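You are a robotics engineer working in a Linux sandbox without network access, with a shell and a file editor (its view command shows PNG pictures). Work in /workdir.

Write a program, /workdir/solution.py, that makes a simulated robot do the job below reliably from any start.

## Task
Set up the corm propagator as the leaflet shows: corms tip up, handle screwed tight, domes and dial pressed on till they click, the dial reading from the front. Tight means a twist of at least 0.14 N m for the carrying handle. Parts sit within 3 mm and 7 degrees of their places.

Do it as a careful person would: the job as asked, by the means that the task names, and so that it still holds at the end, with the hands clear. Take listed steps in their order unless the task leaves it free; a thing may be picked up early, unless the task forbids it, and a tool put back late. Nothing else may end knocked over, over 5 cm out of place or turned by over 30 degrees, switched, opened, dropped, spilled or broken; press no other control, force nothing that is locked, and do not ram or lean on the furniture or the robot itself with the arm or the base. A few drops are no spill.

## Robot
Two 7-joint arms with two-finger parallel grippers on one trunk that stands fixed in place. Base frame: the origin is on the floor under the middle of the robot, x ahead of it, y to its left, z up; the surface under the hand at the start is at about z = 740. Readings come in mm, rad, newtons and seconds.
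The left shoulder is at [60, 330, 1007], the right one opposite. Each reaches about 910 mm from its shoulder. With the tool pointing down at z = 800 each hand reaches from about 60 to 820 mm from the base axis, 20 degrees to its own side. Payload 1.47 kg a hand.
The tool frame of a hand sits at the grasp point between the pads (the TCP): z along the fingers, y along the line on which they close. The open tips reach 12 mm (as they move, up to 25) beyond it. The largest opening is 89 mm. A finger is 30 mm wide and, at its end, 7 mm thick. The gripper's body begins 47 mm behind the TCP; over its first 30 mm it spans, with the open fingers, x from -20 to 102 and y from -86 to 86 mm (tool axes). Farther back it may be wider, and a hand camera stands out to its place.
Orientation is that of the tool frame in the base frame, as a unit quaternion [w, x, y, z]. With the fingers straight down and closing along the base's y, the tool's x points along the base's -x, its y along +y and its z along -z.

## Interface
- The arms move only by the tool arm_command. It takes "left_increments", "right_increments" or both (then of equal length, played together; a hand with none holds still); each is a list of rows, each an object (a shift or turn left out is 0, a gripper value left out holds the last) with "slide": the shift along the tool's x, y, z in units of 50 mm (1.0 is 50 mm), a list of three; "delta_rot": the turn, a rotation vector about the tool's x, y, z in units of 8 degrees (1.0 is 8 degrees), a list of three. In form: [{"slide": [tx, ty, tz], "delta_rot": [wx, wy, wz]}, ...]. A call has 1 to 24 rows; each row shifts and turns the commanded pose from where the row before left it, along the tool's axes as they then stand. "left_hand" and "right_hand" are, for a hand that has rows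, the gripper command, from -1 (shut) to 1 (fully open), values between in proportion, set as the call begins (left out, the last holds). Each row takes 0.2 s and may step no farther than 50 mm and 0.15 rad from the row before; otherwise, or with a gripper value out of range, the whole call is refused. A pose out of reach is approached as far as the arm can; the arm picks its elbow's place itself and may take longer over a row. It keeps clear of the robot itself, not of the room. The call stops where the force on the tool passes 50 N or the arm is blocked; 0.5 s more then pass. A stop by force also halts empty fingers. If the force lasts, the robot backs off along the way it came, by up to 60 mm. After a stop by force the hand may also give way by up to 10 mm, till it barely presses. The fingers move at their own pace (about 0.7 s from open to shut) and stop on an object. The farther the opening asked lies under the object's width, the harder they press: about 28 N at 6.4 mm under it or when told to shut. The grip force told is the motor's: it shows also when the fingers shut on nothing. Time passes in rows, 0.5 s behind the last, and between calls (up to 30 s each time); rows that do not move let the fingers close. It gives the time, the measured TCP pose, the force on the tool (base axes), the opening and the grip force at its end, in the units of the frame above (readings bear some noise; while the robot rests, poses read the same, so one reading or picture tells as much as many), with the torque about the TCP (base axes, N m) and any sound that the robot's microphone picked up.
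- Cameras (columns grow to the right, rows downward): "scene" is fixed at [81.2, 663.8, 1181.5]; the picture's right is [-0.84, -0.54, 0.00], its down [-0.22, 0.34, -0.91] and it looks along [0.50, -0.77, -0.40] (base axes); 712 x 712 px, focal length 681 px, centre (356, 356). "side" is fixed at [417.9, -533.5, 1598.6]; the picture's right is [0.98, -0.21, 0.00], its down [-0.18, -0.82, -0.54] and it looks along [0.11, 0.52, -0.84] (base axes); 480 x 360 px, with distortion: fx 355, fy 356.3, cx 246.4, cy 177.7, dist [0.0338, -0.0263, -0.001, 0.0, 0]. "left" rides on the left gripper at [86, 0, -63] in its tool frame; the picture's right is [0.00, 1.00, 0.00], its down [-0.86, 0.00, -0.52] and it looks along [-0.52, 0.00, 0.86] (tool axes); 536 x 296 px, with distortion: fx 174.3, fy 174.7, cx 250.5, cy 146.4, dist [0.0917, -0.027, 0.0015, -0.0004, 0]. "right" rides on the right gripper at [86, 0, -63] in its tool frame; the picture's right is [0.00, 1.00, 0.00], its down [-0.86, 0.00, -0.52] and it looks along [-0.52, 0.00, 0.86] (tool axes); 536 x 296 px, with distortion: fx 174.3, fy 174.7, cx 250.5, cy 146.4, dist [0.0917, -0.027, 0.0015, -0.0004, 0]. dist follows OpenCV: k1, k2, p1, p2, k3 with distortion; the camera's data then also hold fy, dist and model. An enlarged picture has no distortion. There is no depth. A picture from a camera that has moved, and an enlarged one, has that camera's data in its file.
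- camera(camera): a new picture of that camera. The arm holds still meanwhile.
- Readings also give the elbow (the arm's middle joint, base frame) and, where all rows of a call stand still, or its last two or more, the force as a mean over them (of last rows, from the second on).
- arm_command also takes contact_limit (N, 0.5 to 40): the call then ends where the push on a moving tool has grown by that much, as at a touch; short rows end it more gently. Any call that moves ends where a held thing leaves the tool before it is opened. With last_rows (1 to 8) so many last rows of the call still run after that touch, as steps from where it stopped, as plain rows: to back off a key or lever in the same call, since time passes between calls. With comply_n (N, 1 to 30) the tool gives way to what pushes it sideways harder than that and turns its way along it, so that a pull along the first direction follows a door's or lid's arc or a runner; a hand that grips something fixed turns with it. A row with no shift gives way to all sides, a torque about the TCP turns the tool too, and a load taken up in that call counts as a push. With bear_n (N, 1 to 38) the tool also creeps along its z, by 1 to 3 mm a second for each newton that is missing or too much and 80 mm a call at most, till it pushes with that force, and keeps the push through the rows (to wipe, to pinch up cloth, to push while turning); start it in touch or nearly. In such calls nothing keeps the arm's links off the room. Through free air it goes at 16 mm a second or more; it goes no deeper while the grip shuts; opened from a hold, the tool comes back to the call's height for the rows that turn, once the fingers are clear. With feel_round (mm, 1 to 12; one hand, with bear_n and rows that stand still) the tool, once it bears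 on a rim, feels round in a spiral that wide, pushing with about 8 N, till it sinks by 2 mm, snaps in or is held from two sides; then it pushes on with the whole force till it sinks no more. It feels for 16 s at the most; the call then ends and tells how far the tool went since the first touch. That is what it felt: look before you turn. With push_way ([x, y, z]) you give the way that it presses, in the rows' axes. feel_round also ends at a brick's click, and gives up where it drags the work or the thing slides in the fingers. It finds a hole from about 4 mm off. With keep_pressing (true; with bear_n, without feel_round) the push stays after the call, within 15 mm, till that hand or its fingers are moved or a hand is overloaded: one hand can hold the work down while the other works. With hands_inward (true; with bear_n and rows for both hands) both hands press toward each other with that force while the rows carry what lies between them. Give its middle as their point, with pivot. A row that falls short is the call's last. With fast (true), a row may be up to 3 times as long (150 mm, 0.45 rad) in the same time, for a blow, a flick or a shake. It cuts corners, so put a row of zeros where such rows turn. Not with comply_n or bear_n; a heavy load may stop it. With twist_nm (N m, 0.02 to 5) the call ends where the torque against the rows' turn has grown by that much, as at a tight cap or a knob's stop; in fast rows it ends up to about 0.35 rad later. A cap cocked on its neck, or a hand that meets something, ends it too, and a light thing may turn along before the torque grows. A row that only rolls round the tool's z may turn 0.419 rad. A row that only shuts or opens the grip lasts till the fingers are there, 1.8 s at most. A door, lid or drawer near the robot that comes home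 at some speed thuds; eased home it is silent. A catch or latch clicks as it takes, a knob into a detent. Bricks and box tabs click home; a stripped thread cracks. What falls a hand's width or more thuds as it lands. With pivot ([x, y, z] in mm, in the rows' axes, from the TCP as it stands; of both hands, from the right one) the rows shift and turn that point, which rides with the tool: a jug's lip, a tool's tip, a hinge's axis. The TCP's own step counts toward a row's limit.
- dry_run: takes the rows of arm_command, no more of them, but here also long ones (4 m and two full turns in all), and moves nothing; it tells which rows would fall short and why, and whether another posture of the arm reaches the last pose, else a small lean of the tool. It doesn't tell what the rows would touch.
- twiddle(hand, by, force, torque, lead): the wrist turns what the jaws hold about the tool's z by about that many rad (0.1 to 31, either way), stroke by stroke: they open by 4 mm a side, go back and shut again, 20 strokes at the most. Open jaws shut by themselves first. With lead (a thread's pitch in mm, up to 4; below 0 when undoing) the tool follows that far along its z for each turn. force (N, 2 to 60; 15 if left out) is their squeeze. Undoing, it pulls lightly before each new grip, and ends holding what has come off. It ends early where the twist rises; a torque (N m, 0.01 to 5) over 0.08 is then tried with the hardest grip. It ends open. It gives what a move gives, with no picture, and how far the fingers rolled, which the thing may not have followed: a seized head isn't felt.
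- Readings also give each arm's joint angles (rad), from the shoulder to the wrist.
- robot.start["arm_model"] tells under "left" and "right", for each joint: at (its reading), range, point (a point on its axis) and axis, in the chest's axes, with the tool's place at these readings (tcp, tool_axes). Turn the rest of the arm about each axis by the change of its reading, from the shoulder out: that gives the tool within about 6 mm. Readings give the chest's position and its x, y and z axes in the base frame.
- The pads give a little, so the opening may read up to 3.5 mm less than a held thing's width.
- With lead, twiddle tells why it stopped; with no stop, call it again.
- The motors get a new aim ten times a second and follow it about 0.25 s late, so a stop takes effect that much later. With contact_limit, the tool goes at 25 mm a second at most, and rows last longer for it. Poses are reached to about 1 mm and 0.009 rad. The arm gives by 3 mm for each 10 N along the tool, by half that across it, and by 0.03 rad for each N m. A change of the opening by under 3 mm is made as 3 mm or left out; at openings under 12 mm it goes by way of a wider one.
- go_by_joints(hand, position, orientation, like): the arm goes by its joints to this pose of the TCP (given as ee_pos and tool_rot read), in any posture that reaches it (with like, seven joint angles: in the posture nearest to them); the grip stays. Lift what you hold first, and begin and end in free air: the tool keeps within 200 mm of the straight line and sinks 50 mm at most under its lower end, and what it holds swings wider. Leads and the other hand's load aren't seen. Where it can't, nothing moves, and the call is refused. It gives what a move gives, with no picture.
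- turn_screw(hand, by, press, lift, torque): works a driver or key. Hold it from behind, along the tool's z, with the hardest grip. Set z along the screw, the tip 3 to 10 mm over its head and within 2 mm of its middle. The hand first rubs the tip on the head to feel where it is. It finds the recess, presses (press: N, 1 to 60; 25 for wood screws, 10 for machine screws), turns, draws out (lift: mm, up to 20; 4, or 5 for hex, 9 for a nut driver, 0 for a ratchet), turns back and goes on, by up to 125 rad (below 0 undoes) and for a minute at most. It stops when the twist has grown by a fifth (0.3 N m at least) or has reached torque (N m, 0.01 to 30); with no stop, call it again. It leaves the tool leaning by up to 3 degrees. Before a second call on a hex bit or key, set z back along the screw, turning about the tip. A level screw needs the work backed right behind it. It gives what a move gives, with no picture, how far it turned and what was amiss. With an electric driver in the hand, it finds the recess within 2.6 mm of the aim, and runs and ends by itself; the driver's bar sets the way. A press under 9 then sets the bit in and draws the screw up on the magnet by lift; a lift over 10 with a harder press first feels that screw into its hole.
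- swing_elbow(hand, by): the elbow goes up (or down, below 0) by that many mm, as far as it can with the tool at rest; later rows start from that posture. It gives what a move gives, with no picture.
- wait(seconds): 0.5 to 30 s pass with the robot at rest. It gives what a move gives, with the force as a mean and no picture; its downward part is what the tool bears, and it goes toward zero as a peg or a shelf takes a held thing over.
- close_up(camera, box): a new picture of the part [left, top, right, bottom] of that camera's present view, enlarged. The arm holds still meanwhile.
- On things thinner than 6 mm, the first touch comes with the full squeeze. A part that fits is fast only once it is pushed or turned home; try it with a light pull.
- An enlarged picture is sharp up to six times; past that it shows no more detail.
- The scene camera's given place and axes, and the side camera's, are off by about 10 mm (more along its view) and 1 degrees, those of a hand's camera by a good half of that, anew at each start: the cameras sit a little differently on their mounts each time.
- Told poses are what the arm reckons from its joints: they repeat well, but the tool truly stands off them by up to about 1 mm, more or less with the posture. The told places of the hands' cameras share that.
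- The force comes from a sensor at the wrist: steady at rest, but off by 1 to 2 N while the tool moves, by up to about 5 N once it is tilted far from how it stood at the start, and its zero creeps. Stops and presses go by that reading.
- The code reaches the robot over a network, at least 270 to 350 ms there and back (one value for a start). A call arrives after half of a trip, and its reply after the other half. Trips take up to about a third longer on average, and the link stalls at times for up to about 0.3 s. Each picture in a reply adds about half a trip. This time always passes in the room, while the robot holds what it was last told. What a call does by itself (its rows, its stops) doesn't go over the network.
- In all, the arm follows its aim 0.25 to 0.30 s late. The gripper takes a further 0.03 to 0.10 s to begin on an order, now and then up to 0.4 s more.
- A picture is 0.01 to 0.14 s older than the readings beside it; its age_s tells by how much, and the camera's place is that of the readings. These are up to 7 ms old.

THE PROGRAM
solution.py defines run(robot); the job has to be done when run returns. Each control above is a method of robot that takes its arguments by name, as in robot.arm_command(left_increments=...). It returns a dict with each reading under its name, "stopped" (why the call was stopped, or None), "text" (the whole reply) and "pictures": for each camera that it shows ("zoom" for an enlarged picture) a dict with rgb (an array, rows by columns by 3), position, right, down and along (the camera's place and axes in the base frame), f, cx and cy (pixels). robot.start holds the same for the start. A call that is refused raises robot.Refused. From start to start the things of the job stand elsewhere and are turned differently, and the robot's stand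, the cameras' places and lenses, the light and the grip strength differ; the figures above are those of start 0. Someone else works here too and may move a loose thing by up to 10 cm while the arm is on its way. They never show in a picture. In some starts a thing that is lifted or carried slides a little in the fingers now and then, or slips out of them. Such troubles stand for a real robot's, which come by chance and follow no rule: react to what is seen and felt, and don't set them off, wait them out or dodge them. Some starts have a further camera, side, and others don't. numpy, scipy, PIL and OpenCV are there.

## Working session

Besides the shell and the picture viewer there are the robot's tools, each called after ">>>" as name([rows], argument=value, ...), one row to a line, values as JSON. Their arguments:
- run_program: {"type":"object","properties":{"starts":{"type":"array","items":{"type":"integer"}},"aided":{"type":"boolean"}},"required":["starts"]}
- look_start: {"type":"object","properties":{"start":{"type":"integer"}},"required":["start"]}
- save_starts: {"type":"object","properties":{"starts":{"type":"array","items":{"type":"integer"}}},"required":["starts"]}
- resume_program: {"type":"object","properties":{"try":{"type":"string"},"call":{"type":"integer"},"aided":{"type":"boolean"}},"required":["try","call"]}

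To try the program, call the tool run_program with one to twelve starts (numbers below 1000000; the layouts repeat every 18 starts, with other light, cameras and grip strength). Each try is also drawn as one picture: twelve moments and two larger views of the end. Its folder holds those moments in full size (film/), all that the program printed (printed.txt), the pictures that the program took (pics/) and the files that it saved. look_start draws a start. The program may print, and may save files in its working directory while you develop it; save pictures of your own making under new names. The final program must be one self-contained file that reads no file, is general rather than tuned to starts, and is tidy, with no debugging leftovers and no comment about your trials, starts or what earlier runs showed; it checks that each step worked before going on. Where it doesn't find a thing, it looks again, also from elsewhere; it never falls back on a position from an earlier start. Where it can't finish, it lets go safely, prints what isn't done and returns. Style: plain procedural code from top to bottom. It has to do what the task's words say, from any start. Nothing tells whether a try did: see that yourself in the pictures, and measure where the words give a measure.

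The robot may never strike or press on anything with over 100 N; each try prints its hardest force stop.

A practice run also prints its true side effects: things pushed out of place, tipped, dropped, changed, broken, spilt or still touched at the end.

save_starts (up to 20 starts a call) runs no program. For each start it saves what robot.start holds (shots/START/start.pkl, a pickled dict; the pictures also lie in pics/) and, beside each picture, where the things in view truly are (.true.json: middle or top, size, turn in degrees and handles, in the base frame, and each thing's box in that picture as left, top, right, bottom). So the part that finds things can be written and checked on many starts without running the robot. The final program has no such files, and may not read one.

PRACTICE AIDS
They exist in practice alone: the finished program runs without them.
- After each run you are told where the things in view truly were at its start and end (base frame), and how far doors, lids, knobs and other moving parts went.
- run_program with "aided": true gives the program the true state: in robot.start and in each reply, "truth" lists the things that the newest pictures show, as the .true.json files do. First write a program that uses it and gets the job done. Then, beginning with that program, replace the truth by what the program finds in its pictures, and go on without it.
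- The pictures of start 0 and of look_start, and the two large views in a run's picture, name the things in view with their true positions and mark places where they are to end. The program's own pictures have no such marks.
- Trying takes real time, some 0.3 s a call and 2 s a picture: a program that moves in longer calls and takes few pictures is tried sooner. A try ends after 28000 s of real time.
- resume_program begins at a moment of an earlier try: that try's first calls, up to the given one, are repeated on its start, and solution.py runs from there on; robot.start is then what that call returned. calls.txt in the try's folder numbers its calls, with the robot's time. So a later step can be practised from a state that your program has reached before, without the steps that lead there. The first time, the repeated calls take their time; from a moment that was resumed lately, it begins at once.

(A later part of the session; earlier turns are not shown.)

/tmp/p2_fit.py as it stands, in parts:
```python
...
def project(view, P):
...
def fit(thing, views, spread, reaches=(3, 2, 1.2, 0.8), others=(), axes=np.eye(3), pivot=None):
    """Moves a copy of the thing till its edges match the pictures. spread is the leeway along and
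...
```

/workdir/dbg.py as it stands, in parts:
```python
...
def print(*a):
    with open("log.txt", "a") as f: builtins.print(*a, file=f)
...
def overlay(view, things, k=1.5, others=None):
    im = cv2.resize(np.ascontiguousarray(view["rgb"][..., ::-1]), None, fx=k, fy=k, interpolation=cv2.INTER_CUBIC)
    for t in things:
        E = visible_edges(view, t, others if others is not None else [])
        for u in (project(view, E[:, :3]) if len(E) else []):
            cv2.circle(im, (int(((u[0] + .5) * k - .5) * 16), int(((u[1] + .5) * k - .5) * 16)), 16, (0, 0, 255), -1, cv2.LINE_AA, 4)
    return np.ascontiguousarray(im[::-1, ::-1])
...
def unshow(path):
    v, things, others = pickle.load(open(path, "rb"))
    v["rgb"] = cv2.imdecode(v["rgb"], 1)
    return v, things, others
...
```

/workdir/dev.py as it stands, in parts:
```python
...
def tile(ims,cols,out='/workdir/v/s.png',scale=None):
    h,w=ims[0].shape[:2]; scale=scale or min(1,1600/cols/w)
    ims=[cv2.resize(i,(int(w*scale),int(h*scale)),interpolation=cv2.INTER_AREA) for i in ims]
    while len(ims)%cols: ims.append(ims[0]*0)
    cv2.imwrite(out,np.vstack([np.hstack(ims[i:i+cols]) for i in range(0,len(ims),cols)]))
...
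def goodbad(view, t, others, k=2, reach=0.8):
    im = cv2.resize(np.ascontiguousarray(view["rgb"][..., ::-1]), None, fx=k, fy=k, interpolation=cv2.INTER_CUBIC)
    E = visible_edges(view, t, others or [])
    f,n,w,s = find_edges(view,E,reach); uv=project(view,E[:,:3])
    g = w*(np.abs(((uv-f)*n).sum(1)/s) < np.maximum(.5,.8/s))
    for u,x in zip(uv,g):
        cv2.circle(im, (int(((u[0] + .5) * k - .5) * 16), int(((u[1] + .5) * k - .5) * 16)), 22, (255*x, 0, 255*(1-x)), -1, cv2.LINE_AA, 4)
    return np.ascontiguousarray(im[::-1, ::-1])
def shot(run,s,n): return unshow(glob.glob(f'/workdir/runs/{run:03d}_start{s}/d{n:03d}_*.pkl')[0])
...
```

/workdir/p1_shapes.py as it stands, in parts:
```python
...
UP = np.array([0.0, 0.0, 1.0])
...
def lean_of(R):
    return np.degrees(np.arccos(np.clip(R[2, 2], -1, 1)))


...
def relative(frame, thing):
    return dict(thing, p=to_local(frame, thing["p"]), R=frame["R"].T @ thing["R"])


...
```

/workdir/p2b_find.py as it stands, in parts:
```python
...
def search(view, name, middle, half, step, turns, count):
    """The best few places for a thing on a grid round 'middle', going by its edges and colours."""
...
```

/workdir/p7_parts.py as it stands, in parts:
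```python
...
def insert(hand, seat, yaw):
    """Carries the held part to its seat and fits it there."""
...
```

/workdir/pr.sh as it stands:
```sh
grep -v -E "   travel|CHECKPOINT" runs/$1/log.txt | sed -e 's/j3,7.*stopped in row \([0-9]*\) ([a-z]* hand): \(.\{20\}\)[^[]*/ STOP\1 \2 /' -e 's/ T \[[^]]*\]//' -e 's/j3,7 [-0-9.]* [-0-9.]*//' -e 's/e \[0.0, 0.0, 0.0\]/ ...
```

```bash
cd /workdir; for s in 18 19 20 21 22 23; do echo "== $s"; grep -h -E "REFUSED|LOST|SKIPPED|missing|weak|felt|bumped" runs/027_start$s/log.txt | cut -c1-200; grep -h -o "hardest press[^']*" runs/027_start$s/trace.txt | sort | uniq -c; grep -h -o "heard[^']*" runs/027_start$s/trace.txt | sort | uniq -c;  done; sh pr.sh 027_start23 | grep -A22 "===== dark corm" | head -60
```

```text
== 18
   felt 5.7 335.3 [425.1, 4.0, 794.5] e [0.0, 0.0, 0.0] yaw -29.4 F [0.1, 1.4, 8.2] T [0.0, -0.01, -0.01] gap 33.1 28.0 j3,7 -0.162 -1.948  ['the right tool went since the first touch: [0.5, 0.1, 0.0]
   felt 5.5 371.0 [426.2, 1.8, 794.3] e [0.0, 0.0, 0.0] yaw -29.5 F [2.4, -3.0, 8.7] T [-0.04, -0.13, 0.0] gap 33.1 28.4 j3,7 -0.108 -1.92  ['the right tool went since the first touch: [0.9, -0.3, 0.0
   felt 5.4 406.4 [423.8, 1.2, 794.2] e [0.0, 0.0, 0.0] yaw -32.2 F [-3.3, 3.6, 6.4] T [0.19, 0.06, 0.0] gap 33.1 27.4 j3,7 -0.054 -1.88  ['the right tool went since the first touch: [-0.3, 0.2, -4.1]
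   felt 4.9 442.1 [418.8, -3.7, 793.7] e [0.0, 0.0, 0.0] yaw -30.0 F [0.2, -6.9, 11.4] T [-0.14, -0.03, 0.01] gap 33.1 28.2 j3,7 -0.007 -1.895  ['the right tool went since the first touch: [-5.2, -2.1
      5 heard: snap
== 19
      5 heard: snap
== 20
    weak [('dome', [578.0, -305.0, 744.0], 0.57)]
    weak [('pale corm', [465.0, 303.0, 744.0], 0.32)]
    weak [('dome', [577.0, -305.0, 744.0], 0.54)]
    weak [('pale corm', [465.0, 303.0, 744.0], 0.32)]
    weak [('pale corm', [465.0, 303.0, 744.0], 0.32)]
    weak [('pale corm', [466.0, 304.0, 744.0], 0.32)]
    weak [('pale corm', [465.0, 303.0, 744.0], 0.3)]
    weak [('pale corm', [464.0, 303.0, 744.0], 0.32)]
    weak [('dome', [578.0, -305.0, 744.0], 0.56)]
      5 heard: snap
== 21
    weak [('dome', [710.0, -404.0, 744.0], 0.51), ('dome', [627.0, -404.0, 744.0], 0.49)]
    weak [('dome', [710.0, -405.0, 744.0], 0.53), ('dome', [627.0, -405.0, 744.0], 0.51)]
    weak [('dome', [627.0, -405.0, 744.0], 0.55), ('dome', [710.0, -405.0, 744.0], 0.53)]
    weak [('dome', [710.0, -404.0, 744.0], 0.53), ('dome', [627.0, -405.0, 744.0], 0.53)]
   felt -0.9 855.9 [575.4, -98.7, 852.3] e [0.0, 0.0, 0.0] yaw -11.6 F [0.9, 0.7, 7.6] T [-0.02, -0.04, 0.01] gap 13.9 22.5 j3,7 0.134 -2.468  ['the right tool went since the first touch: [-0.2, -2.6,
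    weak [('dome', [627.0, -405.0, 744.0], 0.56), ('dome', [710.0, -405.0, 744.0], 0.54)]
    weak [('dome', [710.0, -404.0, 744.0], 0.54), ('dome', [627.0, -405.0, 744.0], 0.53)]
    weak [('dome', [710.0, -405.0, 744.0], 0.54)]
      5 heard: snap
== 22
    weak [('dome', [678.0, -356.0, 744.0], 0.57)]
    weak [('dome', [677.0, -356.0, 744.0], 0.56)]
      5 heard: snap
== 23
    weak [('dome', [677.0, -205.0, 744.0], 0.57)]
    weak [('dome', [677.0, -205.0, 744.0], 0.57)]
    weak [('dome', [677.0, -205.0, 744.0], 0.57)]
    weak [('pale corm', [586.0, 446.0, 744.0], 0.32)]
    weak [('pale corm', [586.0, 395.0, 744.0], 0.32)]
   felt 0.4 877.1 [633.0, 143.4, 856.3] e [0.0, 0.0, 0.0] yaw 10.6 F [-0.9, 2.2, 7.9] T [0.2, 0.0, -0.02] gap 13.7 27.8 j3,7 0.323 -2.302  ['the right tool went since the first touch: [3.0, -2.6, -2.7
      5 heard: snap
===== dark corm [-45.  42.  41.] 607.3
   swing [-0.7  0.3  0. ] 613.0 [566.1, 366.3, 995.0]  yaw 28.5 F [-0.3, -0.5, 0.3] gap 28.3 0.0   []
plan corm 25.4 (array([586., 342., 744.]), ('left', 0, (400.0), (200.12082115015036)))
hover dark corm 0.85 corm [586.2, 342.65, 744.0] yaw 90.00 lean 0.00 match 0.98/83 moved [0.1 0.5 0. ] TRUE-EST [-1.2, -0.7, -0.0] yaw -90.0 tilt 0
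   shut 627.9 [586.6, 342.7, 781.1] e [0.4, 0.0, -0.4] yaw 40.0 F [-0.2, -0.5, 0.4] gap 15.7 28.1   []
see base [586.45, 99.18, 739.78] yaw -89.77 lean 0.00 match 0.79/692 moved [ 0.1 -0.7  0.1]
carried corm [626.86, 144.73, 802.9] yaw -109.62 lean 0.57 match 0.89/43 slid [-1.3  0.1  0. ] TRUE-EST [-0.0, 0.9, 0.1] yaw 70.0 tilt 1
near cup [628.48, 144.22, 755.86] yaw -89.77 lean 0.00 match 0.99/137 off [ 0.2 -0.1  0.1] TRUE-EST [-0.5, 0.8, 0.1] yaw 100.0 tilt 0
   lower [0.2 0.1 0.1] 651.5 [628.3, 144.0, 818.2]  yaw 200.2 F [0.0, -0.5, 0.2] gap 15.7 28.0  STOP12 the force on the too []
DONE dark corm corm [628.65, 144.02, 780.83] yaw -89.77 lean 0.33 match 0.94/35 off [ 0.4 -0.3  0. ] twist 0.0 TRUE-EST [-0.6, 1.0, 0.2] yaw 70.0 tilt 0
===== pale corm [ 45. -42.  41.] 656.6
   swing [-0.2 -0.9  0.2] 663.8 [566.6, 365.1, 995.2]  yaw 28.3 F [-0.5, -0.2, -0.1] gap 28.3 0.0   []
plan corm 27.2 (array([586., 394., 744.]), ('left', 0, (400.0), (20.226231241027918)))
hover pale corm 0.55 corm [586.1, 394.66, 744.0] yaw 90.00 lean 0.00 match 1.00/83 moved [0.5 0.4 0. ] TRUE-EST [-1.1, -0.7, -0.0] yaw -90.0 tilt 0
   shut 681.5 [585.8, 394.6, 781.8] e [-0.3, -0.1, 0.3] yaw 40.0 F [-0.2, 0.0, 0.0] gap 15.7 28.0   []
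see base [586.16, 99.86, 739.91] yaw -89.65 lean 0.00 match 0.77/756 moved [-0.3  0.7  0.1]
carried corm [544.98, 55.2, 805.5] yaw 69.90 lean 0.25 match 0.82/42 slid [-1.2  0.2  0. ] TRUE-EST [-0.9, 0.4, 0.5] yaw -110.0 tilt 1
near cup [544.25, 55.55, 755.97] yaw -89.65 lean 0.00 match 0.95/135 off [-0.2  0.9  0.1] TRUE-EST [-1.3, 0.5, 0.0] yaw -47.0 tilt 0
   lower [ 0.9 -0.3  0. ] 706.9 [544.7, 55.2, 818.8]  yaw 20.1 F [-0.2, -0.7, 0.3] gap 15.7 27.6  STOP11 the force on the too []
DONE pale corm corm [545.04, 55.25, 781.08] yaw -89.64 lean 0.69 match 0.99/35 off [0.6 0.7 0.2] twist 0.0 TRUE-EST [-1.2, 0.6, -0.1] yaw -111.0 tilt 0
===== dark corm [-45. -42.  41.] 712.1
   swing [ 0.7 -0.7  0.3] 717.1 [567.5, 365.3, 995.3]  yaw 28.3 F [-0.5, -0.4, -0.1] gap 28.3 0.1   []
plan corm 24.9 (array([586., 497., 744.]), ('left', 0, (430.0), (100.35329357249772)))
hover dark corm 0.79 corm [585.75, 498.68, 744.0] yaw 90.00 lean 0.00 match 0.99/82 moved [-0.5  1.6 -0. ] TRUE-EST [-0.7, -0.7, 0.0] yaw -90.0 tilt 0
   shut 736.5 [585.7, 498.8, 780.7] e [-0.0, 0.1, -0.8] yaw 70.0 F [-0.4, -0.2, 0.2] gap 15.7 28.2   []
see base [586.31, 100.45, 740.34] yaw -89.31 lean 0.00 match 0.85/491 moved [0.1 0.6 0.4]
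carried corm [543.9, 145.86, 803.6] yaw 120.25 lean 0.17 match 0.83/43 slid [-1.4 -0.2  0. ] TRUE-EST [-0.9, -0.4, 0.4] yaw -60.0 tilt 0
near cup [543.89, 144.52, 756.29] yaw -89.31 lean 0.00 match 0.99/131 off [ 0.1 -0.4 -0.1] TRUE-EST [-0.9, 0.5, -0.3] yaw -138.0 tilt 0
   lower [-0.2  0.2  0.1] 757.8 [543.6, 144.9, 817.8]  yaw 100.3 F [-0.5, -0.3, 0.7] gap 15.7 28.0  STOP12 the force on the too []
DONE dark corm corm [543.93, 144.25, 781.17] yaw -89.31 lean 0.14 match 1.00/34 off [ 0.2 -0.7 -0.2] twist 0.0 TRUE-EST [-0.9, -0.3, -0.2] yaw -60.0 tilt 0
===== dome [45. 42. 46.] 762.9
   swing [-0.3  0.   0.5] 768.3 [459.7, 430.0, 1020.5]  yaw 45.0 F [-0.5, -0.6, -0.1] gap 28.0 0.1   []
   swing [-0.7  0.1 -0.4] 771.3 [552.7, -151.9, 994.6]  yaw -4.4 F [0.5, 0.2, 0.4] gap 46.5 0.1   []
plan dome 22.4 (array([ 685., -103.,  744.]), ('right', 5, (350.0), (-9.307328631403337)))
hover dome 0.73 dome [685.07, -102.72, 743.97] yaw 90.00 lean 0.00 match 0.80/220 moved [ 0.2  0.4 -0. ] TRUE-EST [-0.1, -0.3, 0.0] yaw -77.0 tilt 0
   shut 790.8 [685.0, -102.2, 811.8] e [0.4, 0.4, -0.4] yaw -10.0 F [0.5, -0.5, -0.1] gap 14.0 27.9   []
see base [585.68, 100.12, 739.65] yaw -90.11 lean 0.00 match 0.86/593 moved [-0.6 -0.3 -0.7]
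carried dome [629.37, 55.76, 832.08] yaw 90.47 lean 0.09 match 0.83/165 slid [-0.3 -0.   0. ] TRUE-EST [-0.1, 0.2, -0.1] yaw -77.0 tilt 0
near cup [627.58, 55.08, 755.64] yaw -90.11 lean 0.00 match 1.00/116 off [-0.  0. -0.] TRUE-EST [0.4, -0.1, 0.4] yaw 9.0 tilt 0
   lower [-0.   0.9  0.8] 807.6 [627.5, 55.8, 854.6]  yaw -9.3 F [0.6, -0.5, 1.1] gap 14.0 27.7  STOP10 the force on the too []
   lower [ 2.9  1.8 -0.3] 811.3 [629.6, 56.2, 853.5] e [2.1, 0.4, 13.7] yaw -9.3 F [-2.3, -2.5, 16.0] gap 14.0 27.9   ['heard: snap']
DONE dome dome [627.3, 55.17, 786.23] yaw -90.11 lean 1.17 match 0.75/220 off [-0.3  0.1  0.6] twist 0.0 TRUE-EST [0.2, -0.1, -0.2] yaw -77.0 tilt 0
===== dome [-45.  42.  46.] 816.4
```

```bash
cd /workdir; for s in 18 19 20 21 22 23; do echo "== $s"; grep -h "^carried" runs/027_start$s/log.txt | sed -e 's/\[[-0-9., ]*\] yaw [-0-9.]* lean/lean/' -e 's/yaw [-0-9.]* tilt/tilt/' | python3 -c "
import sys,re,ast
for l in sys.stdin:
    m=re.search(r'TRUE-EST (\[.*?\]) tilt (\S+)',l); s=re.search(r'slid \[(.*?)\]',l)
    sl=[float(x) for x in s.group(1).split()]
    t=ast.literal_eval(m.group(1)) if m else None
    if (t and (max(map(abs,t))>1.6 and max(map(abs,t))<30 or float(m.group(2) if m.group(2)!='None' else 0)>1.5)) or max(map(abs,sl))>1.9: print(l.strip())
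"; done; grep -h "swing" runs/027_start19/log.txt | head -8 | cut -c1-200; grep -h -A1 "swing" runs/027_start19/log.txt | grep travel | head -5 | cut -c1-150
```

```text
== 18
carried dial lean 0.26 match 0.53/109 slid [ 2.4  0.  -0. ]
carried dial lean 0.81 match 0.63/107 slid [ 2.4 -0.3 -0. ]
carried dial lean 0.57 match 0.54/110 slid [ 2.2  0.1 -0. ]
carried dial lean 0.65 match 0.58/108 slid [ 2.2 -0.1  0. ]
== 19
== 20
== 21
== 22
== 23
   swing [ 0.5  0.4 -0.5] 7.1 [460.5, -429.6, 1019.5] e [0.0, 0.0, 0.0] yaw -45.2 F [-0.2, -0.3, 0.2] T [0.05, -0.03, 0.0] gap 88.8 0.0 j3,7 -0.175 -2.562  []
   swing [-1.1 -1.6 -0.1] 11.2 [381.0, 61.7, 1039.9] e [0.0, 0.0, 0.0] yaw -7.3 F [-0.2, 0.2, 0.3] T [-0.04, -0.04, -0.02] gap 88.8 0.1 j3,7 -0.089 -2.553  []
   swing [-0.2  0.4 -0.3] 28.7 [382.5, 321.0, 1049.7] e [0.0, 0.0, 0.0] yaw 26.3 F [-0.3, -0.2, -0.2] T [0.05, -0.04, -0.01] gap 88.8 0.0 j3,7 -0.216 -2.534  []
   swing [ 0.3 -0.2  0. ] 37.4 [385.8, -23.5, 1040.0] e [0.0, 0.0, 0.0] yaw 11.6 F [0.0, 0.0, -0.1] T [-0.02, 0.0, 0.0] gap 88.8 0.0 j3,7 -0.023 -2.588  []
   swing [ 0.4 -0.3  0.3] 56.2 [369.5, -193.5, 1050.3] e [0.0, 0.0, 0.0] yaw -3.6 F [-0.1, -0.1, -0.2] T [0.0, -0.02, 0.0] gap 88.8 0.1 j3,7 -0.264 -2.532  []
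   swing [-0.6 -0.5  0.1] 65.8 [459.4, -430.5, 1020.1] e [0.0, 0.0, 0.0] yaw -44.8 F [-0.3, -0.1, 0.0] T [0.0, -0.04, 0.01] gap 88.8 0.0 j3,7 -0.185 -2.567  []
   swing [ 0.6 -0.2  0. ] 78.3 [474.2, -5.1, 980.0] e [0.0, 0.0, 0.0] yaw 261.9 F [-0.2, 0.4, -0.2] T [-0.06, -0.02, 0.0] gap 88.8 0.0 j3,7 -0.002 2.11  []
   swing [-0.7 -0.2  0.2] 106.9 [455.6, 59.8, 1000.2] e [0.0, 0.0, 0.0] yaw -11.9 F [0.1, 0.2, -0.4] T [-0.04, 0.01, -0.02] gap 26.0 0.0 j3,7 0.103 -2.723  []
   travel 9.3 [459.7, -430.2, 1020.5] e [-0.3, -0.2, 0.5] yaw -45.0 F [-0.2, -0.1, -0.1] T [0.02, -0.02, 0.0] gap 88.8 0.0 j3,7 -0.178 -2.573  []
   travel 12.7 [383.4, 64.4, 1039.8] e [1.3, 1.1, -0.2] yaw -7.3 F [-0.2, 0.0, 0.1] T [0.02, -0.03, -0.03] gap 88.8 0.1 j3,7 -0.099 -2.571  []
   travel 30.2 [383.2, 320.3, 1050.1] e [0.5, -0.3, 0.1] yaw 26.2 F [-0.3, -0.3, -0.2] T [0.05, -0.04, 0.0] gap 88.8 0.0 j3,7 -0.216 -2.536  []
   travel 39.7 [385.1, -22.8, 1040.1] e [-0.4, 0.5, 0.1] yaw 11.8 F [-0.2, -0.1, -0.3] T [0.0, -0.02, 0.0] gap 88.8 0.0 j3,7 -0.023 -2.595  []
   travel 57.7 [368.9, -192.8, 1049.6] e [-0.2, 0.4, -0.7] yaw -3.7 F [-0.2, 0.0, -0.1] T [-0.01, -0.03, 0.01] gap 88.8 0.0 j3,7 -0.262 -2.531  []
```

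```bash
cd /workdir; sh pr.sh 027_start23 | grep -A14 "===== dome \[-45.  42" ; echo; sh pr.sh 027_start18 | grep -A50 "===== dial" | head -52; ls runs/027_start18 | grep jpg | sed -n 18,42p | tr '\n' ' '
```

```text
===== dome [-45.  42.  46.] 816.4
   swing [-0.1 -0.1  0.1] 821.3 [553.3, -152.1, 995.1]  yaw -4.1 F [0.2, -0.8, 0.1] gap 27.7 0.1   []
plan dome 16.7 (array([ 760., -115.,  744.]), ('right', 20, (350.0), (9.891027621398436)))
   swing [ 0.3 -0.2  0.5] 827.0 [758.4, -114.7, 980.5]  yaw -10.0 F [0.2, -1.0, 0.3] gap 88.8 0.0   []
hover dome 0.74 dome [760.25, -114.79, 743.99] yaw 90.00 lean 0.00 match 0.85/220 moved [ 0.5  0.  -0. ] TRUE-EST [-0.2, -0.2, 0.0] yaw -90.0 tilt 0
   shut 840.6 [758.9, -114.3, 813.9] e [0.3, 0.2, -0.7] yaw -10.0 F [0.5, -0.7, 0.2] gap 13.7 28.7   []
see base [585.96, 99.64, 739.53] yaw -89.67 lean 0.00 match 0.83/618 moved [ 0.3 -0.5 -0.1]
carried dome [628.33, 144.7, 828.39] yaw 110.12 lean 0.23 match 0.90/176 slid [-0.4 -0.   0.2] TRUE-EST [0.1, 0.3, 0.6] yaw -70.0 tilt 0
near cup [627.98, 144.71, 755.52] yaw -89.67 lean 0.00 match 0.99/115 off [ 0.3 -0.2 -0. ] TRUE-EST [0.0, 0.3, 0.5] yaw 100.0 tilt 0
   lower [0.3 0.1 5. ] 859.5 [627.0, 144.9, 860.9]  yaw 10.0 F [0.3, -0.3, -0.2] gap 13.7 28.3  STOP7 the force on the too []
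   felt 0.4 877.1 [633.0, 143.4, 856.3]  yaw 10.6 F [-0.9, 2.2, 7.9] gap 13.7 27.8   ['the right tool went since the first touch: [3.0, -2.6, -2.7]']
   lower [ 7.3  0.7 -0.4] 880.7 [633.6, 144.6, 855.5] e [0.6, 1.2, 13.6] yaw 10.6 F [-4.6, 0.1, 22.2] gap 13.7 28.3   ['heard: snap']
DONE dome dome [626.65, 145.4, 786.07] yaw -89.67 lean 0.15 match 0.91/220 off [-1.1  0.5  0.5] twist 0.0 TRUE-EST [-0.6, -0.4, -0.1] yaw -70.0 tilt 0
===== dome [ 45. -42.  46.] 886.3
   swing [-0.1 -0.8 -0.1] 891.3 [553.3, -152.8, 994.9]  yaw -4.4 F [0.7, -0.5, 0.0] gap 27.7 0.0   []

===== dial [  0. -90.  16.] 276.1
   swing [0.2 0.2 0.1] 279.2 [457.9, -275.5, 995.1]  yaw -17.7 F [-0.2, -0.1, -0.2] gap 88.4 0.0   []
plan dial 18.7 (array([ 508., -367.,  744.]), ('right', 0, (-31.866070448624342), (-30.8927236630757)))
hover dial 0.93 dial [508.8, -367.4, 743.96] yaw -91.87 lean 0.00 match 0.95/135 moved [ 0.5 -0.  -0. ] 
   shut 299.5 [509.0, -367.7, 776.8] e [0.2, -0.3, -0.1] yaw -32.4 F [0.0, -0.2, -0.4] gap 33.6 28.2   []
see base [514.53, 1.48, 738.93] yaw -91.01 lean 0.00 match 0.81/374 moved [ 0.7 -0.4 -0.7]
carried dial [420.84, 4.18, 776.65] yaw -91.09 lean 0.26 match 0.53/109 slid [ 2.4  0.  -0. ] 
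near base [514.6, 1.51, 738.91] yaw -91.01 lean 0.00 match 0.81/113 off [ 0.1  0.  -0. ] TRUE-EST [-14.6, 0.5, 17.1] yaw -91.0 tilt 0
   lower [-0.1  0.8  5.9] 317.9 [424.6, 3.8, 794.7]  yaw -31.0 F [-0.2, -0.3, -0.3] gap 33.1 27.9  STOP6 the force on the too []
   felt 5.7 335.3 [425.1, 4.0, 794.5]  yaw -29.4 F [0.1, 1.4, 8.2] gap 33.1 28.0   ['the right tool went since the first touch: [0.5, 0.1, 0.0]']
see base [514.79, 2.03, 738.79] yaw -90.34 lean 0.00 match 0.73/428 moved [ 0.3  0.5 -0.1]
carried dial [420.62, 1.1, 770.65] yaw -92.17 lean 0.81 match 0.63/107 slid [ 2.4 -0.3 -0. ] 
near base [514.89, 1.96, 738.81] yaw -90.34 lean 0.00 match 0.80/106 off [ 0.1 -0.1  0. ] TRUE-EST [-14.9, 0.0, 17.2] yaw -90.0 tilt 0
   lower [ 0.  -0.6  8.7] 353.3 [425.2, 2.1, 797.5]  yaw -30.3 F [-0.4, -0.2, -0.5] gap 33.1 27.5  STOP3 the force on the too []
   felt 5.5 371.0 [426.2, 1.8, 794.3]  yaw -29.5 F [2.4, -3.0, 8.7] gap 33.1 28.4   ['the right tool went since the first touch: [0.9, -0.3, 0.0]']
see base [514.18, -0.63, 739.09] yaw -90.83 lean 0.00 match 0.74/413 moved [-0.6 -2.7  0.3]
carried dial [418.85, 3.27, 770.25] yaw -91.92 lean 0.57 match 0.54/110 slid [ 2.2  0.1 -0. ] 
near base [514.16, -0.66, 739.11] yaw -90.83 lean 0.00 match 0.78/90 off [-0. -0.  0.] TRUE-EST [-15.2, 0.7, 16.9] yaw -91.0 tilt 0
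   lower [ 0.1 -0.   9.8] 389.0 [424.6, 0.7, 798.6]  yaw -30.9 F [-0.7, -0.5, -0.2] gap 33.1 28.1  STOP3 the force on the too []
   felt 5.4 406.4 [423.8, 1.2, 794.2]  yaw -32.2 F [-3.3, 3.6, 6.4] gap 33.1 27.4   ['the right tool went since the first touch: [-0.3, 0.2, -4.1]']
see base [514.11, -2.02, 738.65] yaw -90.05 lean 0.00 match 0.78/386 moved [-0.1 -1.4 -0.4]
carried dial [423.02, -2.85, 772.45] yaw -90.39 lean 0.65 match 0.58/108 slid [ 2.2 -0.1  0. ] 
near base [514.02, -2.07, 738.65] yaw -90.05 lean 0.00 match 0.81/114 off [-0.1 -0.1  0. ] TRUE-EST [-15.0, 0.1, 17.3] yaw -90.0 tilt 0
   lower [ 0.1 -0.3  7.7] 424.6 [424.7, -2.3, 796.5]  yaw -29.8 F [-0.2, -0.3, -0.6] gap 33.1 27.8  STOP4 the force on the too []
   felt 4.9 442.1 [418.8, -3.7, 793.7]  yaw -30.0 F [0.2, -6.9, 11.4] gap 33.1 28.2   ['the right tool went since the first touch: [-5.2, -2.1, -2.3]']
   lower [-5.2  0.  -2.1] 445.6 [419.4, -2.3, 786.7]  yaw -30.3 F [-0.6, -1.0, 0.8] gap 33.1 28.1  STOP13 the force on the too ['heard: snap']
DONE dial dial [421.88, -3.12, 753.48] yaw -90.05 lean 3.74 match 0.67/105 off [-2.2 -1.2 -1.2] twist -14.9 
===== cup [45. 42. 16.] 450.8
   swing [-1.1 -0.8  0.1] 455.9 [458.9, -430.8, 1020.1]  yaw -45.0 F [-0.1, -0.1, -0.5] gap 46.4 0.0   []
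plan cup 23.5 (array([576., 226., 744.]), ('left', 5, (380.0), (129.94728025042053)))
hover cup 0.01 cup [575.16, 230.83, 744.0] yaw 90.00 lean 0.00 match 0.16/209 moved [-1.1  4.4 -0. ] TRUE-EST [56.8, -22.8, 0.0] yaw -84.0 tilt 0
hover cup 0.01 cup [575.16, 230.83, 744.0] yaw 90.00 lean 0.00 match 0.16/209 moved [-1.1  4.4 -0. ] TRUE-EST [56.8, -22.8, 0.0] yaw -84.0 tilt 0
plan cup 23.5 (array([576., 316., 744.]), ('left', 5, (390.0), (129.94728025042053)))
hover cup 0.89 cup [577.95, 316.43, 743.91] yaw 90.00 lean 0.00 match 1.00/209 moved [ 1.6  0.5 -0.1] TRUE-EST [0.1, 0.6, 0.1] yaw -90.0 tilt 0
   shut 490.4 [578.3, 316.6, 790.7] e [0.6, 0.3, 0.4] yaw 30.0 F [0.3, 0.1, 0.4] gap 46.4 27.7   []
see base [509.56, -1.96, 738.75] yaw -89.66 lean 0.00 match 0.81/241 moved [-4.6  0.1  0.1]
carried cup [555.87, -46.79, 781.34] yaw -170.28 lean 0.55 match 0.97/158 slid [-0.4  0.2  0.1] TRUE-EST [-0.4, 0.1, 0.6] yaw 9.0 tilt 1
near base [509.49, -2.02, 738.74] yaw -89.66 lean 0.00 match 0.85/115 off [-0.1 -0.1 -0. ] TRUE-EST [-14.5, 0.0, 17.3] yaw -90.0 tilt 0
   lower [ 0.6 -0.2  0. ] 512.4 [552.5, -46.8, 802.8]  yaw 129.7 F [0.1, -0.2, 0.4] gap 46.4 27.4  STOP15 the force on the too []
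DONE cup cup [552.11, -46.93, 755.67] yaw -89.66 lean 0.28 match 0.99/190 off [ 0.3 -0.2  0.9] twist 0.0 TRUE-EST [-0.1, -0.2, 0.3] yaw 9.0 tilt 0
===== cup [-45.  42.  16.] 517.6
   swing [-0.4  0.2  0.3] 524.2 [456.4, 244.2, 995.3]  yaw 13.1 F [-0.1, 0.2, 0.0] gap 62.1 0.1   []
plan cup 22.5 (array([629., 207., 744.]), ('left', 5, (380.0), (230.3367004824547)))
hover cup 0.89 cup [631.16, 207.24, 743.93] yaw 90.00 lean 0.00 match 0.99/210 moved [ 1.9  0.3 -0.1] TRUE-EST [0.8, 0.8, 0.1] yaw -84.0 tilt 0
   shut 544.8 [631.7, 207.5, 790.3] e [0.8, 0.4, 0.0] yaw 20.0 F [0.2, -0.2, 0.3] gap 46.1 27.9   []
see base [509.31, -1.96, 739.07] yaw -89.47 lean 0.00 match 0.82/279 moved [-0.2 -0.   0.3]
carried cup [551.77, 43.57, 779.17] yaw -59.62 lean 0.90 match 0.98/156 slid [-0.7 -0.1  0.1] TRUE-EST [-0.3, -0.7, -0.2] yaw 127.0 tilt 1
near base [509.44, -1.98, 739.07] yaw -89.47 lean 0.00 match 0.75/123 off [ 0.1 -0.  -0. ] TRUE-EST [-14.4, -0.0, 16.9] yaw -90.0 tilt 0
   lower [0.1 0.2 0.3] 568.9 [550.6, 42.6, 802.7]  yaw 230.5 F [-0.1, -0.4, 0.3] gap 46.1 28.5  STOP14 the force on the too []
DONE cup cup [551.08, 42.57, 755.61] yaw -89.47 lean 0.42 match 0.99/192 off [ 0.2 -0.9  0.5] twist 0.0 TRUE-EST [0.0, 0.5, 0.4] yaw 127.0 tilt 0
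===== cup [ 45. -42.  16.] 574.0
d018_refind.jpg d019_survey.jpg d020_hover.jpg d021_base.jpg d022_seat.jpg d023_refind.jpg d024_survey.jpg d025_hover.jpg d026_base.jpg d027_seat.jpg d028_base.jpg d029_seat.jpg d030_base.jpg d031_seat.jpg d032_base.jpg d033_seat.jpg d034_done.jpg d035_survey.jpg d036_hover.jpg d037_hover.jpg d038_survey.jpg d039_hover.jpg d040_base.jpg d041_seat.jpg d042_done.jpg 
```

```bash
cd /workdir; ls runs/027_start23 | grep -E "done.jpg" | tr '\n' ' '; python3 - <<'E'
from dev import *
ims=[cv2.imread(glob.glob(f'runs/027_start18/d{n:03d}_*.jpg')[0]) for n in (25,27,29,33,34)]
v,_,_=shot(27,18,27); ims.insert(2,overlay(v,[]))
tile(ims,2,'v/a.png')
fs=sorted(glob.glob('runs/027_start23/d*_done.pkl'))
ims=[]
for f in fs[9:13]:
    v,t,o=unshow(f); ims.append(overlay(v,[]))
tile(ims,2,'v/b.png')
E
```

```text
d028_done.jpg d033_done.jpg d038_done.jpg d043_done.jpg d048_done.jpg d053_done.jpg d058_done.jpg d063_done.jpg d068_done.jpg d073_done.jpg d078_done.jpg d083_done.jpg d088_done.jpg d093_done.jpg d098_done.jpg d103_done.jpg d108_done.jpg 
```

View /workdir/v/a.png

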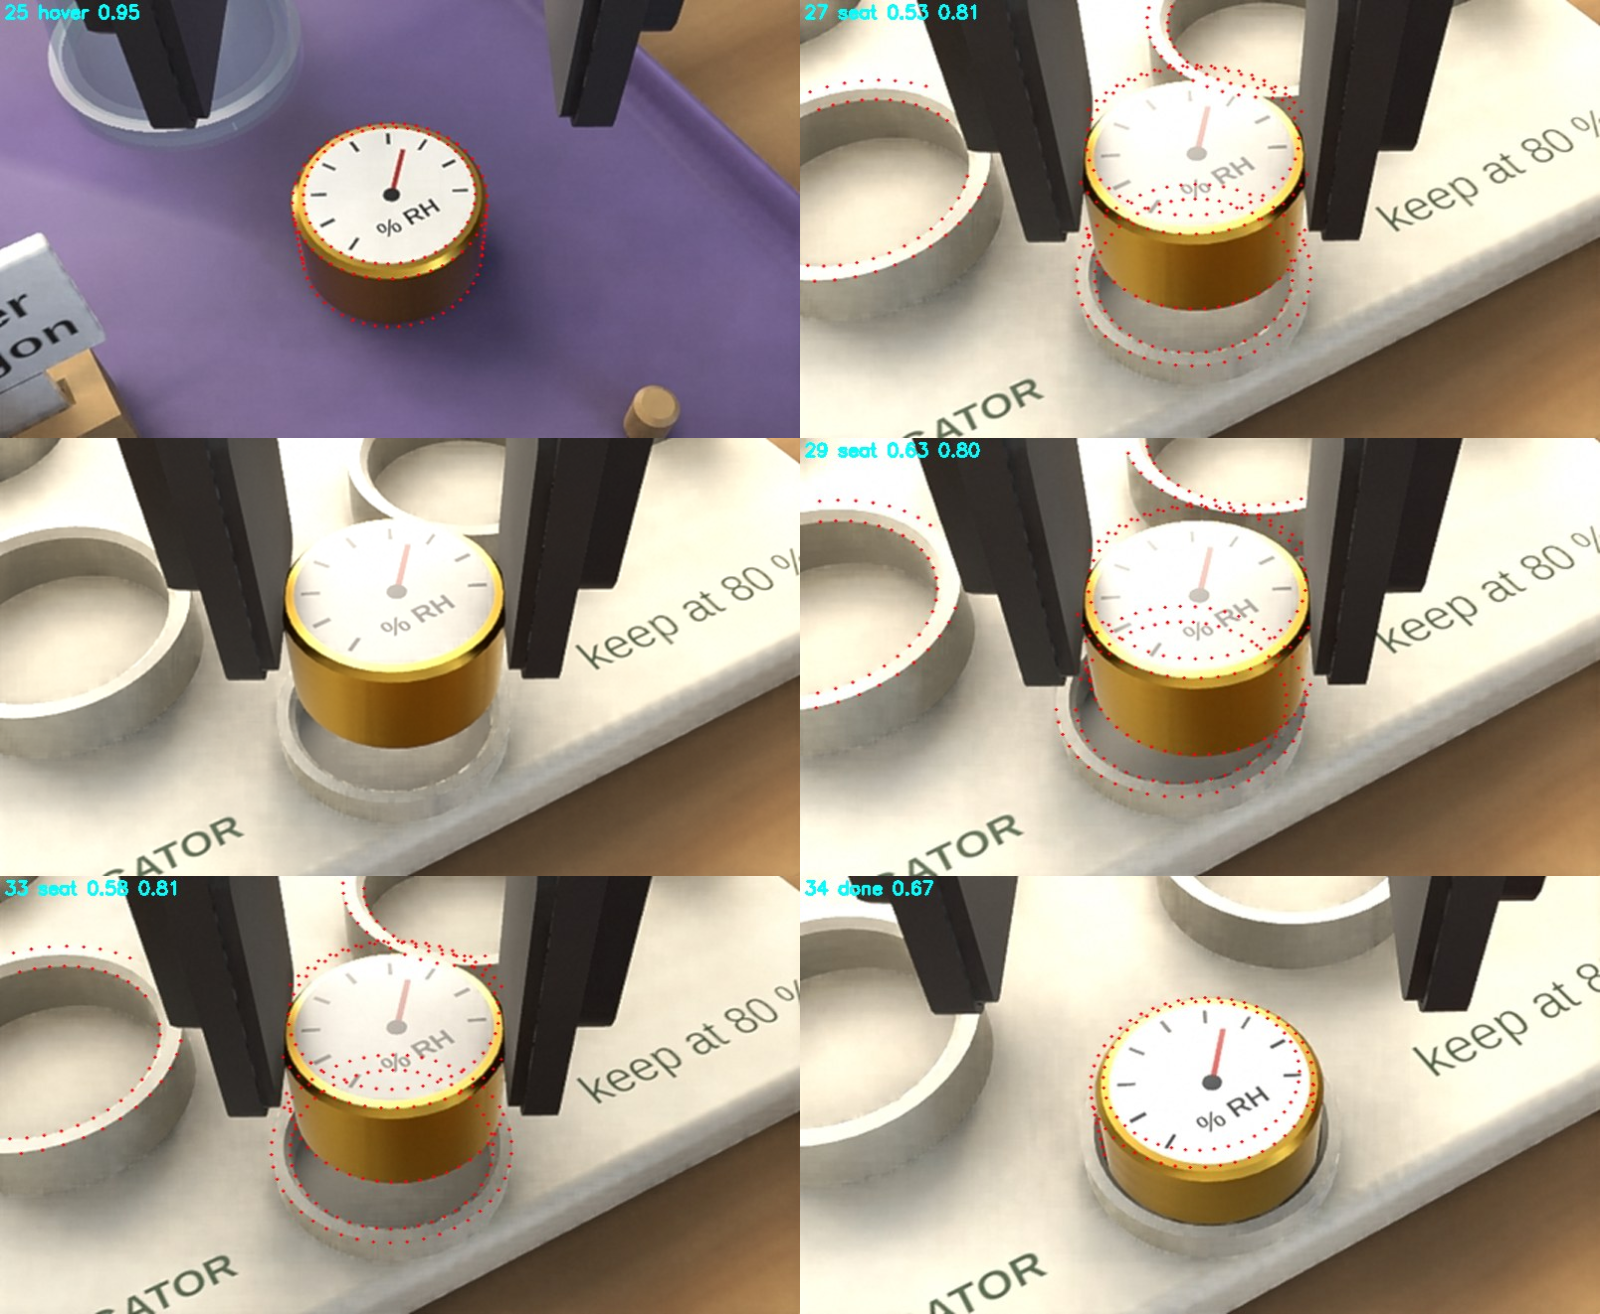

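View /workdir/v/b.png

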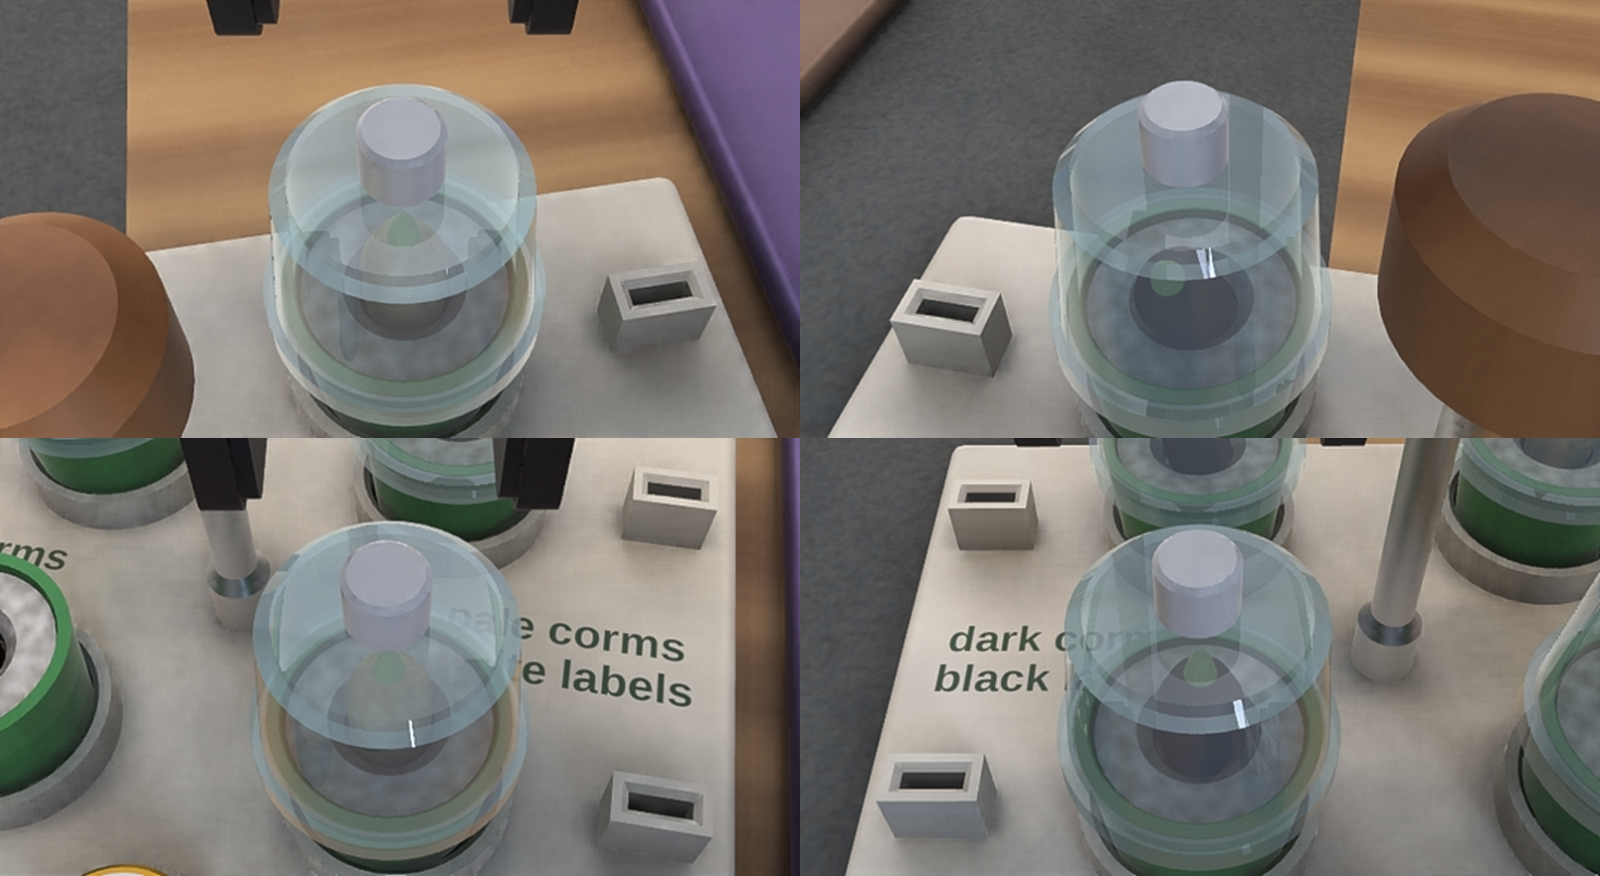

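```bash
cd /workdir; cat > t1.py <<'E'
from dev import *
def inhand(v,part,others):
    H=v["hands"][0]; best=[]
    for dz in (0,3,6):
      for rot in (-10,0,10):
        R=Rot.from_rotvec(H["R"][:,1]*np.radians(rot)).as_matrix(); piv=H["p"]+H["R"][:,2]*20
        s=dict(part,p=piv+R@(part["p"]-piv)-UP*dz,R=R@part["R"])
        f=fit(s,[v],(3,0.3,3,0,8,0),(3,2,1.2,0.8,0.6),others,axes=H["R"],pivot=piv)
        best.append(f)
    f=max(best,key=lambda f:f["match"])
    return f,[round(b["match"],2) for b in best]
for run,s,n in [(27,18,27),(27,18,29),(27,18,31),(27,18,33)]+[(25,23,int(f.split('/d')[1][:3])) for f in sorted(glob.glob('runs/025_start23/d*_seat.pkl'))[1:2]]+[(27,s,int(sorted(glob.glob(f'runs/027_start{s}/d*_seat.pkl'))[1].split('/d')[1][:3])) for s in (19,20,21,22,23)]:
    v,things,_=shot(run,s,n); part=things[0]; H=v["hands"][0]
    f,m=inhand(v,part,[])
    rel=relative(H,f)
    print(s,part["kind"],H["gap"],rel["p"].round(1),"tilt %.1f"%np.degrees(np.arctan2(rel["R"][0,2],-rel["R"][2,2])),"hand lean %.1f"%(180-lean_of(H["R"])),"%.2f"%f["match"],m)
E
python3 t1.py
```

```text
18 dial 33.1 [-0.6  0.1 37.4] tilt 2.1 hand lean 0.3 0.90 [0.67, 0.8, 0.8, 0.75, 0.9, 0.82, 0.71, 0.57, 0.69]
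18 dial 33.1 [-0.  -0.  37.4] tilt 0.9 hand lean 0.7 0.95 [0.64, 0.86, 0.87, 0.8, 0.95, 0.83, 0.6, 0.7, 0.58]
18 dial 33.1 [ 3.4  0.2 34.7] tilt -1.4 hand lean 0.5 0.92 [0.61, 0.85, 0.84, 0.85, 0.92, 0.83, 0.73, 0.83, 0.75]
18 dial 33.1 [-0.9 -0.  37.3] tilt 2.6 hand lean 0.5 0.90 [0.81, 0.84, 0.83, 0.89, 0.9, 0.85, 0.72, 0.55, 0.62]
23 dial 33.3 [-1.6  0.  36.9] tilt 0.9 hand lean 0.1 0.98 [0.97, 0.98, 0.77, 0.98, 0.98, 0.97, 0.56, 0.48, 0.64]
19 dial 33.6 [-1.2 -0.  34.4] tilt 0.6 hand lean 0.4 0.99 [0.98, 0.98, 0.85, 0.78, 0.98, 0.99, 0.61, 0.61, 0.75]
20 dial 33.6 [-1.7  0.2 33.3] tilt 1.5 hand lean 0.2 0.97 [0.96, 0.97, 0.84, 0.87, 0.95, 0.96, 0.43, 0.54, 0.64]
21 dial 33.7 [-1.7  0.1 34.2] tilt 1.6 hand lean 0.1 0.93 [0.92, 0.93, 0.78, 0.78, 0.92, 0.92, 0.58, 0.48, 0.62]
22 dial 33.7 [ 0.1  0.1 32.1] tilt -2.5 hand lean 0.2 0.89 [0.89, 0.88, 0.89, 0.88, 0.88, 0.71, 0.59, 0.54, 0.59]
23 dial 33.6 [-1.4  0.  33.8] tilt 1.1 hand lean 0.2 0.96 [0.96, 0.96, 0.79, 0.85, 0.96, 0.91, 0.61, 0.5, 0.65]
```

```bash
cd /workdir; cat > t1.py <<'E'
from dev import *
import re
def cases(run):
    fs=sorted(glob.glob(run+'/d*_seat.pkl'))
    log=run+'/log.txt'
    import os
    if not os.path.exists(log): log=run+'/printed.txt'
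    ls=[l for l in open(log) if l.startswith('carried')]
    assert len(fs)==len(ls)
    for f,l in zip(fs,ls):
        v,things,_=unshow(f); sl=np.array([float(x) for x in re.search(r'slid \[(.*?)\]',l).group(1).split()])
        H=v["hands"][0]; m=re.search(r'TRUE-EST \[(.*?)\]',l)
        yield f,v,dict(things[0],p=things[0]["p"]-H["R"]@sl),(np.array([float(x) for x in m.group(1).split(',')]) if m else None)
if __name__=="__main__":
  import collections
  res=collections.defaultdict(list)
  for run in sorted(glob.glob('runs/027*'))+['runs/025_start22','runs/025_start23']:
    for f,v,part,tr in cases(run):
        H=v["hands"][0]
        fits=[fit(dict(part,p=part["p"]-dz*UP),[v],(0.2,0.2,2,0,0,0),(2,1.2,0.8)) for dz in (0,3,6)]
        b=max(fits,key=lambda f:f["match"])
        res[part["kind"]].append("%.1f/%.2f%s"%(part["p"][2]-b["p"][2],b["match"],"" if tr is None or abs(tr[2])<1.5 or abs(tr).max()>20 else "(T%.1f)"%-tr[2]))
  for k in res: print(k," ".join(res[k]))
E
time python3 t1.py; grep -h -A8 "===== handle" runs/027*/log.txt | grep lower | cut -c1-60;  grep -h -A14 "===== handle" runs/027*/log.txt | grep -E "lower|rolled" | cut -c1-60
```

```text
handle -0.1/0.97 0.0/0.93 0.5/0.95 -0.1/0.95 -0.2/0.96 -0.2/0.85 -0.5/0.89 0.1/0.91
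dial 4.6/0.77 4.4/0.88 4.2/0.93 4.1/0.86 0.2/0.87 -0.4/0.82 -0.3/0.83 -1.0/0.80 0.2/0.79 0.3/0.97 3.0/0.86
cup 0.1/0.97 -0.1/0.96 0.2/0.95 0.5/0.96 -0.0/0.97 0.2/0.97 0.4/0.95 -0.1/0.98 -0.0/0.96 -0.4/0.99 0.2/0.97 -0.0/0.96 0.6/0.96 -0.0/0.97 0.2/0.96 0.1/0.96 -0.0/0.97 -0.0/0.93 -0.3/0.94 -0.3/0.95 -0.2/0.99 -0.4/0.97 -0.3/0.96 -0.2/0.91 -0.8/0.23 -0.5/0.93 -0.4/0.93 -0.1/0.93 -0.4/0.98 -0.5/0.98
corm 6.2/0.78 -0.4/0.88 -0.3/0.87 -0.4/0.93 -1.4/0.71 -0.3/0.85 -0.6/0.74 1.3/0.67 -1.0/0.71 -0.3/0.87 -0.8/0.63 0.3/0.79 -1.0/0.60 -0.2/0.86 -0.1/0.75 -0.1/0.88 -0.5/0.75 -0.4/0.81 -0.6/0.69 -0.3/0.81 -1.7/0.65 -0.2/0.77 -0.3/0.77 -0.4/0.77 -0.4/0.87 0.1/0.81 -0.8/0.81 0.2/0.81
dome -0.8/0.82 -0.6/0.84 -0.2/0.89 -0.0/0.87 -0.1/0.87 -0.1/0.81 -0.3/0.88 -0.6/0.85 -0.8/0.87 -0.2/0.84 -0.6/0.88 -0.1/0.85 -0.6/0.81 -0.3/0.82 -0.7/0.77 -0.9/0.81 -0.5/0.84 -1.0/0.85 -0.1/0.85 -0.7/0.87 -0.3/0.84 -0.2/0.91 -0.1/0.82 -0.2/0.84 -0.6/0.87 -0.4/0.85 -0.5/0.80 -1.2/0.88
label -0.6/0.91 -0.9/0.93 -0.4/1.00 -0.9/0.94 -0.7/0.97 -0.4/0.90 -0.4/0.91 -0.5/0.95 -0.5/0.94 -0.9/0.98 -0.1/0.98 -0.5/1.00 -0.8/1.00 -1.0/0.94 -0.5/0.97 -1.0/0.93 -0.6/0.95 -0.9/0.99 -0.5/1.00 1.6/0.90 -0.2/0.91 -0.9/0.96 1.0/0.98 -1.4/0.81 -0.3/0.95 1.1/0.62(T3.3) 3.5/0.65(T3.3) 0.6/0.66(T3.4) -0.2/0.69(T3.2)
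   lower [0.5 0.6 5.1] 159.9 [622.7, -3.4, 878.5] e [0.0, 0.
real	0m15.697s
user	0m14.941s
sys	0m0.915s
```

```bash
cd /workdir; cat > t2.py <<'E'
from t1 import *
ims=[]
for run in ['runs/027_start18','runs/027_start19','runs/025_start22','runs/025_start23']:
    for f,v,part,tr in cases(run):
        if part["kind"]=="corm" and len(ims)<6:
            im=goodbad(v,part,[],k=3); c=project(v,part["p"]+15*UP)*3; h,w=im.shape[:2]; x,y=int(w-c[0]),int(h-c[1])
            ims.append(cv2.getRectSubPix(im,(500,500),(x,y)))
        if part["kind"]=="cup":
            b=fit(part,[v],(0.2,0.2,2,0,0,0),(2,1.2,0.8))
            if b["match"]<0.5: print(f); cv2.imwrite('v/b.png',overlay(v,[part]))
tile(ims,3,'v/a.png')
E
python3 t2.py
```

```text
runs/025_start22/d035_seat.pkl
```

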